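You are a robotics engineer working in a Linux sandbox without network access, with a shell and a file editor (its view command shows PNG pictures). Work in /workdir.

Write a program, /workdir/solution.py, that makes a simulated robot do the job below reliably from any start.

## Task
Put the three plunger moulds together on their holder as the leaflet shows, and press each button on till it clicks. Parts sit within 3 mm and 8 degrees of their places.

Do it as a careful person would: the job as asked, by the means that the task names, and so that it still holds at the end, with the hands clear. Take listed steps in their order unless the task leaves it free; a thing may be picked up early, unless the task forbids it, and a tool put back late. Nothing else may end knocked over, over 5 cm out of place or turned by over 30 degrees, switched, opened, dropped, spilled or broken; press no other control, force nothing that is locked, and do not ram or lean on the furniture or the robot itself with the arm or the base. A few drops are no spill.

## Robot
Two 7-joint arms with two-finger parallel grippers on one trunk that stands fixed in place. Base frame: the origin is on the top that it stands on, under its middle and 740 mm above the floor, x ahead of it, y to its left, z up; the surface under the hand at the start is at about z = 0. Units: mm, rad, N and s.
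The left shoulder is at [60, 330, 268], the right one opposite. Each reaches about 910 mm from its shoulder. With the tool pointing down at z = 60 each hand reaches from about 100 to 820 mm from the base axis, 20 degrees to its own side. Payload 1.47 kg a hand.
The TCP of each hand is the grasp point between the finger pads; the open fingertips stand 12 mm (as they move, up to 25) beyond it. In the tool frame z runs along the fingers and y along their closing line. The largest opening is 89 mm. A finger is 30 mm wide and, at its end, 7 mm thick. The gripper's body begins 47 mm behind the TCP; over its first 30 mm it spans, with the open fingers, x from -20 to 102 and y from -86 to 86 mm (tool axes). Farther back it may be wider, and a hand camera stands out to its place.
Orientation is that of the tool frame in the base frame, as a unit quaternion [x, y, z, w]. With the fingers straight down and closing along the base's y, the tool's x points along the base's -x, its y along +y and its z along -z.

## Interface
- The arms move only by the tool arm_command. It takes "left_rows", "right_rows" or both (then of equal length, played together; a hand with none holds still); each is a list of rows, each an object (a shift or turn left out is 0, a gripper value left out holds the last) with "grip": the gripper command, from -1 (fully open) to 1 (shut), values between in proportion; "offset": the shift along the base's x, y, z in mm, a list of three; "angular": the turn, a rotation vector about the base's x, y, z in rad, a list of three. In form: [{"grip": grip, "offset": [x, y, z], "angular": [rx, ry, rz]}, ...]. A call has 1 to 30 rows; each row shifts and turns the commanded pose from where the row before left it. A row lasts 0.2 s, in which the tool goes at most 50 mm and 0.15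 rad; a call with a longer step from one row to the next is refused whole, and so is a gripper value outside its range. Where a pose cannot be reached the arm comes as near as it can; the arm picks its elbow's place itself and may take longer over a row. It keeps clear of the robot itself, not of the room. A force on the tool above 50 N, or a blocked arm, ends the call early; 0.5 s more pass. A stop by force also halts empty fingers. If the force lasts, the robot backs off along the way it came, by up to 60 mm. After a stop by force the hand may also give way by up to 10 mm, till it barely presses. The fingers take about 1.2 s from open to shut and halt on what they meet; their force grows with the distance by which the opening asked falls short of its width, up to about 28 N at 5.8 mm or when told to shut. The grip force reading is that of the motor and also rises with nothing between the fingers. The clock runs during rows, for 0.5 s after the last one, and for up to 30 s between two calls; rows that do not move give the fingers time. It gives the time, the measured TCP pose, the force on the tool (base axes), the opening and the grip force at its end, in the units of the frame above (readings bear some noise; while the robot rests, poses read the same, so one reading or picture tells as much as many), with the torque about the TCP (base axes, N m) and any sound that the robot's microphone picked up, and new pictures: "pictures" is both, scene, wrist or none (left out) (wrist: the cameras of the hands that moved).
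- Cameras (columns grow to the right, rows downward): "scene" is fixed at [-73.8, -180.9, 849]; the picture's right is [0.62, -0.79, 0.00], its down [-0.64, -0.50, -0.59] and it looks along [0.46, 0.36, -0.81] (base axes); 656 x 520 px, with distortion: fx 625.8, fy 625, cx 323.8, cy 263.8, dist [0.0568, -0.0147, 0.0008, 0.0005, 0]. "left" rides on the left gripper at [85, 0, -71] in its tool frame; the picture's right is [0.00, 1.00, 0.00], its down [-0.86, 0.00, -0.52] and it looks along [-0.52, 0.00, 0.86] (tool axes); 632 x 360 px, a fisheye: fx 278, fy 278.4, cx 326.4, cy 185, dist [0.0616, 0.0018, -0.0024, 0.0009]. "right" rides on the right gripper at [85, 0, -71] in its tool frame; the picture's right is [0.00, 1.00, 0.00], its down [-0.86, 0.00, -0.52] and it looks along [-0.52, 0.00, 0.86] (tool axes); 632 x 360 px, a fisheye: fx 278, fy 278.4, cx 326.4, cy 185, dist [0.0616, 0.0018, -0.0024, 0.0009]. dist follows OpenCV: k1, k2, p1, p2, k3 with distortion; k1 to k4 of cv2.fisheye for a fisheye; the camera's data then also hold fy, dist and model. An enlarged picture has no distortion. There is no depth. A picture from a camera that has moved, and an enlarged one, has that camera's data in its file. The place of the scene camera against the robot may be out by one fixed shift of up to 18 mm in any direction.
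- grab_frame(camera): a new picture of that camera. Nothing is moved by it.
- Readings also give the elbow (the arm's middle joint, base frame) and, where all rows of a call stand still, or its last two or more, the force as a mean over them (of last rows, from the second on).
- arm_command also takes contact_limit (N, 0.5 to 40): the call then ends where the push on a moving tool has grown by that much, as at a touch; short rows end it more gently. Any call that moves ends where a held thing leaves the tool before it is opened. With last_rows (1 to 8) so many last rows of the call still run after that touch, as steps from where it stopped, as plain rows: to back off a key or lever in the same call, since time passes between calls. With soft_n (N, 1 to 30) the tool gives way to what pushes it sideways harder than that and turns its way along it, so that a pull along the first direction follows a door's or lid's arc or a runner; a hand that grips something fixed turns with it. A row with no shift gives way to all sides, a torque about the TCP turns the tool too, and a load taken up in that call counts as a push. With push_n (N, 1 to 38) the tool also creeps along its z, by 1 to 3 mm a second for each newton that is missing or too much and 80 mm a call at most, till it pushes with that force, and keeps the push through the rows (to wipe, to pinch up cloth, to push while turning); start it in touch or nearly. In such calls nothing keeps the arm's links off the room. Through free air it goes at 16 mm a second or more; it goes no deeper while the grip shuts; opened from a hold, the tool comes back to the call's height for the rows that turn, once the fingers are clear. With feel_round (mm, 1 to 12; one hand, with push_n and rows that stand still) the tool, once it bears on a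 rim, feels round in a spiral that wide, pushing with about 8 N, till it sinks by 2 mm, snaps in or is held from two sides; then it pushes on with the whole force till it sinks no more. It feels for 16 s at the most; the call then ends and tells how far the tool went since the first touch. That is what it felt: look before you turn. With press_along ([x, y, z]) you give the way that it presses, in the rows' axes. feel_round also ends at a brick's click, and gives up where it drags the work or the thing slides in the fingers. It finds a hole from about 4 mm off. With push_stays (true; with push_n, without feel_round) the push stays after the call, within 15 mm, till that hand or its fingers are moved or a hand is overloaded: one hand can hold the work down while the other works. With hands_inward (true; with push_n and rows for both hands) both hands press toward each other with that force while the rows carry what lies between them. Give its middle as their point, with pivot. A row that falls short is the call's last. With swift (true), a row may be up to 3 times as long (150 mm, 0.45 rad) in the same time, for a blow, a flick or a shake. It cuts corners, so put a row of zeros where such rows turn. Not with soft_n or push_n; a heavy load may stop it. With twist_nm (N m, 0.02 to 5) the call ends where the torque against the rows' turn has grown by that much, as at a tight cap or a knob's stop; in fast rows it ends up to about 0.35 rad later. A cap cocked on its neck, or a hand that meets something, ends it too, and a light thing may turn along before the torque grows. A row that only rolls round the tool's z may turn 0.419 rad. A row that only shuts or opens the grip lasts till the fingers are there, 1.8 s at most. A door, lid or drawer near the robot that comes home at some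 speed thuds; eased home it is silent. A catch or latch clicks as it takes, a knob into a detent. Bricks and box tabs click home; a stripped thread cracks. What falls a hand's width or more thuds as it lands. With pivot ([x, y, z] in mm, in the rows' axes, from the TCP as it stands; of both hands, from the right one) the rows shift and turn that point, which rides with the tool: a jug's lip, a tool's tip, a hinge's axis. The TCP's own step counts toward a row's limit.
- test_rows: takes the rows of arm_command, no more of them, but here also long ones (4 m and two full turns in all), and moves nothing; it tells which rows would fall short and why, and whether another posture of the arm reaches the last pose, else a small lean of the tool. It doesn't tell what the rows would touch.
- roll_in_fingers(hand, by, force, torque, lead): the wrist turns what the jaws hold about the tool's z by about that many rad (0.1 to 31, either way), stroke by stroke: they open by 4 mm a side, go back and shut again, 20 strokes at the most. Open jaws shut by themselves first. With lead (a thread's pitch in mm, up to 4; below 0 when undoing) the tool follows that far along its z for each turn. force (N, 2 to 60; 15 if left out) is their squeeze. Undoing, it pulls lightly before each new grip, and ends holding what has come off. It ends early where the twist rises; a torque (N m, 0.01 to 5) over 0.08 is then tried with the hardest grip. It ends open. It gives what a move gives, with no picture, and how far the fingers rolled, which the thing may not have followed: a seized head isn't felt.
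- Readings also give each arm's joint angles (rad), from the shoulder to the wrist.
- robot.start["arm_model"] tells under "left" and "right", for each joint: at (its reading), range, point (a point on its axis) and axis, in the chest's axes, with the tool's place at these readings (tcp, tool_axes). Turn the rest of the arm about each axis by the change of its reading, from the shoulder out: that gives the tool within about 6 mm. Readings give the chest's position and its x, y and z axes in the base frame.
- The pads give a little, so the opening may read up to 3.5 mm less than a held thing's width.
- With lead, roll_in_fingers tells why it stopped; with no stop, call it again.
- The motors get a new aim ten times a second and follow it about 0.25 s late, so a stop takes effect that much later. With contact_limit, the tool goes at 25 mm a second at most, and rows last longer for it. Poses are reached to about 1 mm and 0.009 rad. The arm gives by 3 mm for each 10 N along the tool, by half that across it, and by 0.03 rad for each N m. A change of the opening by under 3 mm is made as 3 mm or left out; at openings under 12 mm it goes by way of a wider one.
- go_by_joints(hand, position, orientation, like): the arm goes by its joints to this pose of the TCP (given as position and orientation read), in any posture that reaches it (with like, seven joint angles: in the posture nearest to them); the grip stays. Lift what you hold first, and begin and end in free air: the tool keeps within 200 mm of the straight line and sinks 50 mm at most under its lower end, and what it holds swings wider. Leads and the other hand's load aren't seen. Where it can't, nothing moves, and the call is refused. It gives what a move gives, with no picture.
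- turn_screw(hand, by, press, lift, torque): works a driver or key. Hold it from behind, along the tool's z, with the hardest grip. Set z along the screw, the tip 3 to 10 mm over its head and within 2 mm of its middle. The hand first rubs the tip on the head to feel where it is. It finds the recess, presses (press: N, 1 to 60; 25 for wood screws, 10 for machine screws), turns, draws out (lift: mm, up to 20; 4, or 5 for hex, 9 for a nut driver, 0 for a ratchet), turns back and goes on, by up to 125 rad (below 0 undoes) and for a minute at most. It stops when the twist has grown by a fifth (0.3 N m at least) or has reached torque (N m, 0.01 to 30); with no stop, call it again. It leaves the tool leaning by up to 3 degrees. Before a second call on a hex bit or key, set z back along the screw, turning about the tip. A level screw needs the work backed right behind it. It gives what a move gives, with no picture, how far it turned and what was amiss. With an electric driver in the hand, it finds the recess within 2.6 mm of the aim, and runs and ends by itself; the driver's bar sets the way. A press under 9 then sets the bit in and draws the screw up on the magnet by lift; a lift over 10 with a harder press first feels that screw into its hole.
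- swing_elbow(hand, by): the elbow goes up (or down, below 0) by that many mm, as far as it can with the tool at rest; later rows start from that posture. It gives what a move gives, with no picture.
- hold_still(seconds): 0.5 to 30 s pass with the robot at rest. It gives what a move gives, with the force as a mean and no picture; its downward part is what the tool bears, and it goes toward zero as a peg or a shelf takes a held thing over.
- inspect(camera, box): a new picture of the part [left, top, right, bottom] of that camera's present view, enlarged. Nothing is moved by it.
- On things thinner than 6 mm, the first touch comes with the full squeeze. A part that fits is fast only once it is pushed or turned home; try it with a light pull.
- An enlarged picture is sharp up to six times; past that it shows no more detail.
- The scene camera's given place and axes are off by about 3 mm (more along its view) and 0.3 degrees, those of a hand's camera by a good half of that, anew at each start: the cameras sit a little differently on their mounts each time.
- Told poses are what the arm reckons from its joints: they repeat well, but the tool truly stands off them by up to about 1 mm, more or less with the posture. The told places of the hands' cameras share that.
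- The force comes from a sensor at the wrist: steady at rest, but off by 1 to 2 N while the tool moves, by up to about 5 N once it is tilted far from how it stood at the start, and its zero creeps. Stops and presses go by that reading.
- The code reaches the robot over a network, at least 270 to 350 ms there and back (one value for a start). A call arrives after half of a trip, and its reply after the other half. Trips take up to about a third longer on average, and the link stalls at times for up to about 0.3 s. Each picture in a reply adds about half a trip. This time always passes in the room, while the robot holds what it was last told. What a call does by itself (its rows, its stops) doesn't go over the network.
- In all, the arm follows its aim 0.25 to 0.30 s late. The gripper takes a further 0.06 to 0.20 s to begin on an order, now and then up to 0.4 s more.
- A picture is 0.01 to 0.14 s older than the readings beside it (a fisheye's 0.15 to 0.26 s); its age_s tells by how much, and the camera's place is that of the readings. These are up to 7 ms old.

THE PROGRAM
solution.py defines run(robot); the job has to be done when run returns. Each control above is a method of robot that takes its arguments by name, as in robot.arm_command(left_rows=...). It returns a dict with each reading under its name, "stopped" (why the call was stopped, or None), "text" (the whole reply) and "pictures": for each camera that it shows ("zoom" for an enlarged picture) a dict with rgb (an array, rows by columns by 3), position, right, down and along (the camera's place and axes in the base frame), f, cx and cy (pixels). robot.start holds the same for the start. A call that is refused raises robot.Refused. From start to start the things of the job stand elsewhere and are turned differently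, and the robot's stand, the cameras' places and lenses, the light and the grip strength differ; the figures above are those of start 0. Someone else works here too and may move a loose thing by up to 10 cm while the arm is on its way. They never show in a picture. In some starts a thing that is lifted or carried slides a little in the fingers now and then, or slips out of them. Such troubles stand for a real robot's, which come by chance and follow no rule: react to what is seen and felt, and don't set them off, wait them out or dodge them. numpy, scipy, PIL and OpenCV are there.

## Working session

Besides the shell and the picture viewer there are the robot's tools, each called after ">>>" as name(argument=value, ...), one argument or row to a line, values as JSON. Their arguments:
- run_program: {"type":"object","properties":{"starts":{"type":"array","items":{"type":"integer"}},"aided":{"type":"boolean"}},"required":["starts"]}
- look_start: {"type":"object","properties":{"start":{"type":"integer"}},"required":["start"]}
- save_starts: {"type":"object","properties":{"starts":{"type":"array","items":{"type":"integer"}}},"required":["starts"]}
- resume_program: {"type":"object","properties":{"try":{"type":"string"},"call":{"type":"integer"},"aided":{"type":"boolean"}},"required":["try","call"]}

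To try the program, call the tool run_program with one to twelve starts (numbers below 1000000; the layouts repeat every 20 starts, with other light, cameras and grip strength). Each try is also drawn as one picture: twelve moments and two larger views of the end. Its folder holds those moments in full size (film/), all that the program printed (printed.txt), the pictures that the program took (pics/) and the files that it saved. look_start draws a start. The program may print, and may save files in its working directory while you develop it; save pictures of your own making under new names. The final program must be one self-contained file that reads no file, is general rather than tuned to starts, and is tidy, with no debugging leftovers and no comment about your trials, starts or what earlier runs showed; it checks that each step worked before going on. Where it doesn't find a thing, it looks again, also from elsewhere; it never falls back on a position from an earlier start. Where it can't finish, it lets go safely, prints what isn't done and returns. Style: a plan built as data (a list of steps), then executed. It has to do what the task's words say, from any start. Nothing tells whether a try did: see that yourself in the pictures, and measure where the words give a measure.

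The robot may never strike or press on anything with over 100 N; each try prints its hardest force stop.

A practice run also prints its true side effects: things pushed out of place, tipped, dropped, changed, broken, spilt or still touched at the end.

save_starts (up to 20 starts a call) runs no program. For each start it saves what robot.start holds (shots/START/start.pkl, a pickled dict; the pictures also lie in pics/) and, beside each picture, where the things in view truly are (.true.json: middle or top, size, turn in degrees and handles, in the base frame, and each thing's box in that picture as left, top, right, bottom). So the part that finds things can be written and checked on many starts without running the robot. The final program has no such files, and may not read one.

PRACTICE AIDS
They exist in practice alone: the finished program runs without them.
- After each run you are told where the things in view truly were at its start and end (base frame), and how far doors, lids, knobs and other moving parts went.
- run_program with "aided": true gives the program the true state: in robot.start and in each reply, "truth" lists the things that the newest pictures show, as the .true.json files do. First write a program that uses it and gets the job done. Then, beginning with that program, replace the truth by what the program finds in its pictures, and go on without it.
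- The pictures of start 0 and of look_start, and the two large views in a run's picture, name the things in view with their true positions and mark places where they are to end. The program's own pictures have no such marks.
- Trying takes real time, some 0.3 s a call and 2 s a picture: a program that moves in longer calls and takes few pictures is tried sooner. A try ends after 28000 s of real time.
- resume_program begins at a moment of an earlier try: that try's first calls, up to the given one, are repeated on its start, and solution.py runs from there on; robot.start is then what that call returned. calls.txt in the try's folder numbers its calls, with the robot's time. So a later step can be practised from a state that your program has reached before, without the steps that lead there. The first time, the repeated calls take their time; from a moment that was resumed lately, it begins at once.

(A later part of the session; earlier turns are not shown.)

```bash
cd /workdir && ls -la . src dev runs && cat src/00_head.py src/40_arm.py
```

```text
.:
total 48
drwxr-xr-x  8 agent agent 4096 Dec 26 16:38 .
drwxr-xr-x 22 root  root  4096 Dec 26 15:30 ..
drwxr-xr-x  2 agent agent 4096 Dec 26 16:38 dev
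-rw-r--r--  1 agent agent  577 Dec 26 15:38 mont.py
drwxr-xr-x  2 agent agent 4096 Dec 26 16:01 pics
drwxr-xr-x 17 agent agent 4096 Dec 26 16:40 runs
drwxr-xr-x 22 agent agent 4096 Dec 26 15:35 shots
-rw-r--r--  1 agent agent 6823 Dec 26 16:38 solution.py
drwxr-xr-x  2 agent agent 4096 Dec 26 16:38 src
drwxr-xr-x  3 agent agent 4096 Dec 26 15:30 start0
-rw-r--r--  1 agent agent  933 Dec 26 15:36 truth.py

dev:
total 56
drwxr-xr-x 2 agent agent 4096 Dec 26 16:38 .
drwxr-xr-x 8 agent agent 4096 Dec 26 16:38 ..
-rw-r--r-- 1 agent agent 3656 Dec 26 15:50 base.py
-rw-r--r-- 1 agent agent 1205 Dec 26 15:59 dims.py
-rw-r--r-- 1 agent agent 2124 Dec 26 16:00 dims2.py
-rw-r--r-- 1 agent agent 2347 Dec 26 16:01 dims3.py
-rw-r--r-- 1 agent agent 1725 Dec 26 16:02 dims4.py
-rw-r--r-- 1 agent agent 1171 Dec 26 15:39 e1.py
-rw-r--r-- 1 agent agent 1634 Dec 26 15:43 e2.py
-rw-r--r-- 1 agent agent 1495 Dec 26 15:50 e3.py
-rw-r--r-- 1 agent agent 2102 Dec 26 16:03 e4.py
-rw-r--r-- 1 agent agent  800 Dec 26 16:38 e5.py
-rw-r--r-- 1 agent agent 1414 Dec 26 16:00 fit.py
-rw-r--r-- 1 agent agent 2803 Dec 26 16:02 shape.py

runs:
total 68
drwxr-xr-x 17 agent agent 4096 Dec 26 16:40 .
drwxr-xr-x  8 agent agent 4096 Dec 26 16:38 ..
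drwxr-xr-x  4 agent agent 4096 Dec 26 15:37 002_start0
drwxr-xr-x  4 agent agent 4096 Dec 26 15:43 003_start0
drwxr-xr-x  4 agent agent 4096 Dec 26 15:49 004_start0
drwxr-xr-x  4 agent agent 4096 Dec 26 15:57 005_start0
drwxr-xr-x  4 agent agent 4096 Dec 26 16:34 006_start0
drwxr-xr-x  4 agent agent 4096 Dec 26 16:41 007_start20
drwxr-xr-x  4 agent agent 4096 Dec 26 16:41 007_start21
drwxr-xr-x  4 agent agent 4096 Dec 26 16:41 007_start22
drwxr-xr-x  4 agent agent 4096 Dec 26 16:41 007_start23
drwxr-xr-x  4 agent agent 4096 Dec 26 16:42 007_start24
drwxr-xr-x  4 agent agent 4096 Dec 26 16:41 007_start25
drwxr-xr-x  4 agent agent 4096 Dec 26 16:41 007_start26
drwxr-xr-x  4 agent agent 4096 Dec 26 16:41 007_start27
drwxr-xr-x  4 agent agent 4096 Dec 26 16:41 007_start28
drwxr-xr-x  4 agent agent 4096 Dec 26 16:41 007_start29

src:
total 16
drwxr-xr-x 2 agent agent 4096 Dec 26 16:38 .
drwxr-xr-x 8 agent agent 4096 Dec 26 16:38 ..
-rw-r--r-- 1 agent agent 2369 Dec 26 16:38 00_head.py
-rw-r--r-- 1 agent agent 3654 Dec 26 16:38 40_arm.py
"""Assemble the three plunger moulds on their holder: stamps, cups, springs, buttons.

Lengths are in mm and angles in degrees, in the robot's base frame unless said otherwise.
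"""
from collections import namedtuple
from dataclasses import dataclass

import cv2
import numpy as np
from scipy.spatial.transform import Rotation


# ---------------------------------------------------------------- geometry

UP = np.array([0.0, 0.0, 1.0])


def unit(v):
    return v / (np.linalg.norm(v, axis=-1, keepdims=True) + 1e-12)


def wrap(angle, period=360.0):
    return (angle + period / 2) % period - period / 2


def frame(at=(0, 0, 0), yaw=0.0, pitch=0.0):
    """A rigid pose as a 4x4 matrix: pitched about y, then turned about z."""
    pose = np.eye(4)
    pose[:3, :3] = Rotation.from_euler("yz", [pitch, yaw], degrees=True).as_matrix()
    pose[:3, 3] = at
    return pose


def apply(pose, points):
    return np.asarray(points, float) @ pose[:3, :3].T + pose[:3, 3]


def bearing(v):
    return float(np.degrees(np.arctan2(v[1], v[0])))


def tilt(pose):
    return float(np.degrees(np.arccos(np.clip(pose[2, 2], -1, 1))))


def project(cam, points):
    """The pixels of base-frame points in a picture."""
    rel = np.atleast_2d(points) - cam["position"]
    x, y, z = rel @ cam["right"], rel @ cam["down"], rel @ cam["along"]
    if cam.get("model") == "fisheye":
        r = np.hypot(x, y) + 1e-9
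        angle = np.arctan2(r, z)
        scale = angle * np.polyval([*cam["dist"][::-1], 1], angle ** 2) / r
    else:
        scale = 1 / np.maximum(z, 1e-6)
    return np.stack([cam["f"] * x * scale + cam["cx"],
                     cam.get("fy", cam["f"]) * y * scale + cam["cy"]], axis=-1)


def cast(cam, pixels, height):
    """Where the rays through pixels of a hand's picture meet the level plane at a height."""
    flat = (np.atleast_2d(pixels) - [cam["cx"], cam["cy"]]) / [cam["f"], cam.get("fy", cam["f"])]
    if cam.get("model") == "fisheye":
        r = np.linalg.norm(flat, axis=1, keepdims=True) + 1e-9
        angle = r
        for _ in range(6):
            angle = r / np.polyval([*cam["dist"][::-1], 1], angle ** 2)
        flat = flat * np.tan(np.minimum(angle, 1.5)) / r
    rays = flat @ np.array([cam["right"], cam["down"]]) + cam["along"]
    return cam["position"] + rays * (height - cam["position"][2]) / np.minimum(rays[:, 2:], -1e-3)


# ---------------------------------------------------------------- the arms

FULL_OPEN = 88.8
ROWS_PER_CALL = 30


class Way(namedtuple("Way", "at yaw pitch", defaults=[0.0])):
    """A pose of the tool. At yaw 0 its camera stands toward -x; pitch raises the camera."""

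    @property
    def pose(self):
        return frame(self.at, self.yaw, self.pitch + 180)

    def shifted(self, by):
        return self._replace(at=np.asarray(self.at) + by)


class Arm:
    """One arm: keeps track of its commanded pose and turns ways into rows."""

    def __init__(self, robot, name):
        self.robot, self.name = robot, name
        self.reply = robot.start
        model = robot.start["arm_model"][name]
        self.base = np.array(model["point"][0][:2])
        self.lens = robot.start["pictures"][name]
        self.lens_error = np.zeros(3)
        self.aim = self.pose
        roll = np.degrees(self.reply[name + "_joint angles"][6]) * model["axis"][6][2]
        self.yaw = self.heading(self.aim[:3, 3]) - 180 + roll

    @property
    def pose(self):
        pose = frame(self.reply[self.name + "_position"])
        pose[:3, :3] = Rotation.from_quat(self.reply[self.name + "_orientation"]).as_matrix()
        return pose

    @property
    def way(self):
        """The commanded pose, its yaw counted on through full turns."""
        yaw = self.yaw + wrap(bearing(self.aim[:3, 1]) - 90 - self.yaw)
        along = frame(yaw=-yaw)[:3, :3] @ self.aim[:3, 2]
        return Way(self.aim[:3, 3].copy(), yaw, np.degrees(np.arctan2(-along[0], -along[2])))

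    def heading(self, at):
        return bearing(np.asarray(at)[:2] - self.base)

    def rows(self, ways, step, turn_step=8.0):
        """Rows through the ways, and the yaw that they end on."""
        rows, pose, last = [], self.aim, self.way
        for way in ways:
            turn = np.hypot(way.yaw - last.yaw, way.pitch - last.pitch)
            count = int(max(np.linalg.norm(way.at - np.asarray(last.at)) / step, turn / turn_step)) + 1
            for share in np.arange(1, count + 1) / count:
                ahead = Way(*(np.add(a, share * np.subtract(b, a)) for a, b in zip(last, way))).pose
                rows.append({"offset": (ahead - pose)[:3, 3].tolist(),
                             "angular": Rotation.from_matrix(ahead[:3, :3] @ pose[:3, :3].T).as_rotvec().tolist()})
                pose = ahead
            last = way
        return rows

    def command(self, rows, **options):
        """Play rows; true if the tool came through them."""
        self.reply = self.robot.arm_command(**{self.name + "_rows": rows}, **options)
        for row in rows:
            self.aim[:3, 3] += row.get("offset", 0)
            self.aim[:3, :3] = Rotation.from_rotvec(row.get("angular", [0, 0, 0])).as_matrix() @ self.aim[:3, :3]
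            self.yaw += np.degrees(row.get("angular", [0, 0, 0])[2])
        pose = self.pose
        slack = Rotation.from_matrix(pose[:3, :3] @ self.aim[:3, :3].T).as_rotvec()
        arrived = (not self.reply["stopped"] and np.linalg.norm(slack) < 0.04
                   and np.linalg.norm((pose - self.aim)[:3, 3]) < 4)
        share = 0.25 if arrived else 1.0
        self.aim[:3, 3] += share * (pose - self.aim)[:3, 3]
        self.aim[:3, :3] = Rotation.from_rotvec(share * slack).as_matrix() @ self.aim[:3, :3]
        return arrived

    def go(self, *ways, step=45.0, opening=None, **options):
        rows = self.rows(ways, step)
        if opening is not None:
            rows[0]["grip"] = 1 - 2 * opening / FULL_OPEN
        return all(self.command(rows[i:i + ROWS_PER_CALL], **options) for i in range(0, len(rows), ROWS_PER_CALL))
```

```bash
cd /workdir && cat dev/shape.py dev/fit.py dev/e5.py truth.py mont.py
```

```text
import numpy as np, cv2
from scipy.spatial.transform import Rotation as Rot
from scipy.ndimage import map_coordinates
ROUND = 48

def unit(v):
    return v / (np.linalg.norm(v, axis=-1, keepdims=True) + 1e-12)

class Shape:
    def __init__(self, pieces, holes=(), spacing=1.2):
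        self.planes, rows = [], []
        for piece in pieces:
            rows += self._edges(*piece, spacing=spacing, solid=True)
        for hole in holes:
            rows += self._edges(*hole, spacing=spacing, solid=False)
        self.point, self.tangent, self.side_a, self.side_b, self.crease, self.owner = (np.array(c) for c in zip(*rows))

    def _edges(self, sides, profile, shift=0.0, stretch=0.0, *, spacing, solid):
        turn = 2*np.pi*np.arange(sides)/sides
        out = np.c_[np.cos(turn), np.sin(turn)]
        grow = 1/np.cos(np.pi/sides) if sides < ROUND else 1.0
        corner = np.c_[np.cos(turn+np.pi/sides), np.sin(turn+np.pi/sides)]*grow
        rings = [np.c_[r*corner+np.sign(corner)*[stretch,0]+[shift,0], np.full(sides, z)] for r, z in profile]
        up = np.tile([0,0,1.0], (sides,1))
        bands = [unit(np.c_[out*(z1-z0), np.full(sides, r0-r1)]) for (r0,z0),(r1,z1) in zip(profile, profile[1:])]
        faces = [-up if solid else up] + bands + [up]
        owner = len(self.planes) if solid else -1
        if solid:
            normal = np.vstack(faces)
            self.planes.append((normal, (normal*np.vstack([rings[0]]+rings)).sum(1)))
        rows = []
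        def line(p, q, a, b, crease):
            n = max(1, round(np.linalg.norm(q-p)/spacing))
            rows.extend((p+(q-p)*(i+.5)/n, unit(q-p), a, b, crease, owner) for i in range(n))
        for k, ring in enumerate(rings):
            for i in range(sides):
                a, b = faces[k][i], faces[k+1][i]
                line(ring[i-1], ring[i], a, b, not solid or a@b < .85)
                if k and solid:
                    line(rings[k-1][i], ring[i], a, faces[k][(i+1)%sides], sides < ROUND)
        return rows

def hidden(planes, eye, points):
    normal, offset = planes
    at_eye = normal@eye - offset
    at_pts = points@normal.T - offset
    with np.errstate(divide='ignore', invalid='ignore'):
        t = at_eye/(at_eye-at_pts)
    enter = np.where((at_eye > 0), np.where(at_pts < 0, t, 2), 0).max(1)
    leave = np.where((at_eye <= 0) & (at_pts > 0), t, 1).min(1)
    return enter < leave - 1e-4

def visible(shape, R, p, cam):
    eye = R.T@(cam['position']-p)
    ray = eye - shape.point
    a = (ray*shape.side_a).sum(1) > 0
    b = (ray*shape.side_b).sum(1) > 0
    keep = (a != b) | (a & b & shape.crease)
    for i, planes in enumerate(shape.planes):
        test = keep & (shape.owner != i)
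        keep[test] = ~hidden(planes, eye, shape.point[test] + [0,0,.02])
    return keep, a != b
import numpy as np, cv2
from scipy.spatial.transform import Rotation as Rot
from scipy.ndimage import map_coordinates
from shape import *
from base import project

def tensor(rgb, sigma):
    im = cv2.GaussianBlur(np.log(rgb.astype(np.float32)+15), (0,0), sigma)
    grey = im.mean(2, keepdims=True)
    im = np.dstack([grey, 1.5*(im-grey)])
    gx = cv2.Sobel(im, cv2.CV_32F, 1, 0)/8*sigma; gy = cv2.Sobel(im, cv2.CV_32F, 0, 1)/8*sigma
    return np.dstack([(gx*gx).sum(2), (gx*gy).sum(2), (gy*gy).sum(2)])

def outline(shape, R, p, cam, keep=None):
    if keep is None: keep, sil = visible(shape, R, p, cam)
    P = shape.point[keep]@R.T+p
    uv = project(cam, P); t = unit(project(cam, P+.05*shape.tangent[keep]@R.T)-uv)
    return P, uv, np.c_[-t[:,1], t[:,0]]

def strength(S, uv, n):
    s = cv2.remap(S, uv[...,0].astype(np.float32), uv[...,1].astype(np.float32), cv2.INTER_LINEAR)
    c, d = (n[:,0]**2-n[:,1]**2)[:,None], (2*n[:,0]*n[:,1])[:,None]
    return np.sqrt(np.maximum(0, (s[...,0]-s[...,2])*c + 2*s[...,1]*d))

def score(shape,R,p,cam,S,c=0.03):
    P,uv,n=outline(shape,R,p,cam)
    e=strength(S,uv[:,None],n)[:,0]
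    return (e/(e+c)).mean()

def draw(im,shape,R,p,cam,col=(255,0,0)):
    P,uv,n=outline(shape,R,p,cam)
    im=im.copy()
    for u in uv: cv2.circle(im,(int(round(u[0])),int(round(u[1]))),1,col,-1)
    return im
def Rz(d): return Rot.from_euler('z',d,degrees=True).as_matrix()
import pickle
def run(robot):
    A={h:Arm(robot,h) for h in ('left','right')}
    def go(h,x,y,z,yaw,pic=False):
        a=A[h]; ok=a.go(Way(np.array([x,y,z],float),yaw))
        print(h,x,y,z,yaw,ok,a.reply[h+'_position'],np.round(a.reply[h+'_joint angles'],2),a.reply['time_s'])
        if pic: V.append(robot.grab_frame(camera=h)['pictures'][h])
    V=[]
    print({h:(a.yaw,a.way.yaw,robot.start[h+'_joint angles']) for h,a in A.items()})
    go('right',400,-380,320,-180)
    go('left',330,480,230,-270,1);go('left',330,260,230,-270,1);go('left',330,260,230,-90,1);go('left',330,480,230,-90,1)
    go('left',330,570,300,-140)
    go('right',330,-130,230,-270,1);go('right',330,50,230,-270,1);go('right',330,50,230,-90,1);go('right',330,-130,230,-90,1)
    pickle.dump(V,open('views.pkl','wb'))
import json,pickle,glob
def load(s):
    d=pickle.load(open(f'/workdir/shots/{s}/start.pkl','rb'))
    th={}
    for c in ['scene','left','right']:
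        for t in json.load(open(f'/workdir/shots/{s}/pics/000_{c}.true.json'))['things']:
            th[(t['name'],tuple(t['centre']))]=t
    return d,list(th.values())
if __name__=='__main__':
  for s in range(20):
    d,th=load(s)
    print(s,'L',d['left_position'],d['left_orientation'],'R',d['right_position'],'chest',d['chest position'],'cam',d['pictures']['scene']['position'],d['pictures']['scene']['f'],d['pictures']['scene']['rgb'].shape,d['pictures']['left']['f'],d['pictures']['left']['rgb'].shape,d['pictures']['left']['model'], d['left_elbow'],d['right_elbow'])
    print('   ',' '.join(f"{t['name'].replace('mould ','').replace(' ','_')}({t['centre'][0]:.0f},{t['centre'][1]:.0f};{t['yaw']:.0f})" for t in sorted(th,key=lambda t:t['name']) if 'press' not in t['name']))
import sys
from PIL import Image
def mont(files,out,cols=2,scale=1.0):
    ims=[Image.open(f).convert('RGB') if isinstance(f,str) else Image.fromarray(f) for f in files]
    ims=[i.resize((int(i.width*scale),int(i.height*scale)),Image.LANCZOS) if scale!=1 else i for i in ims]
    w=max(i.width for i in ims);h=max(i.height for i in ims)
    W=Image.new('RGB',(w*cols,h*((len(ims)+cols-1)//cols)))
    for k,i in enumerate(ims): W.paste(i,((k%cols)*w,(k//cols)*h))
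    W.save(out)
if __name__=='__main__':
    mont(sys.argv[4:],sys.argv[1],int(sys.argv[2]),float(sys.argv[3]))
```

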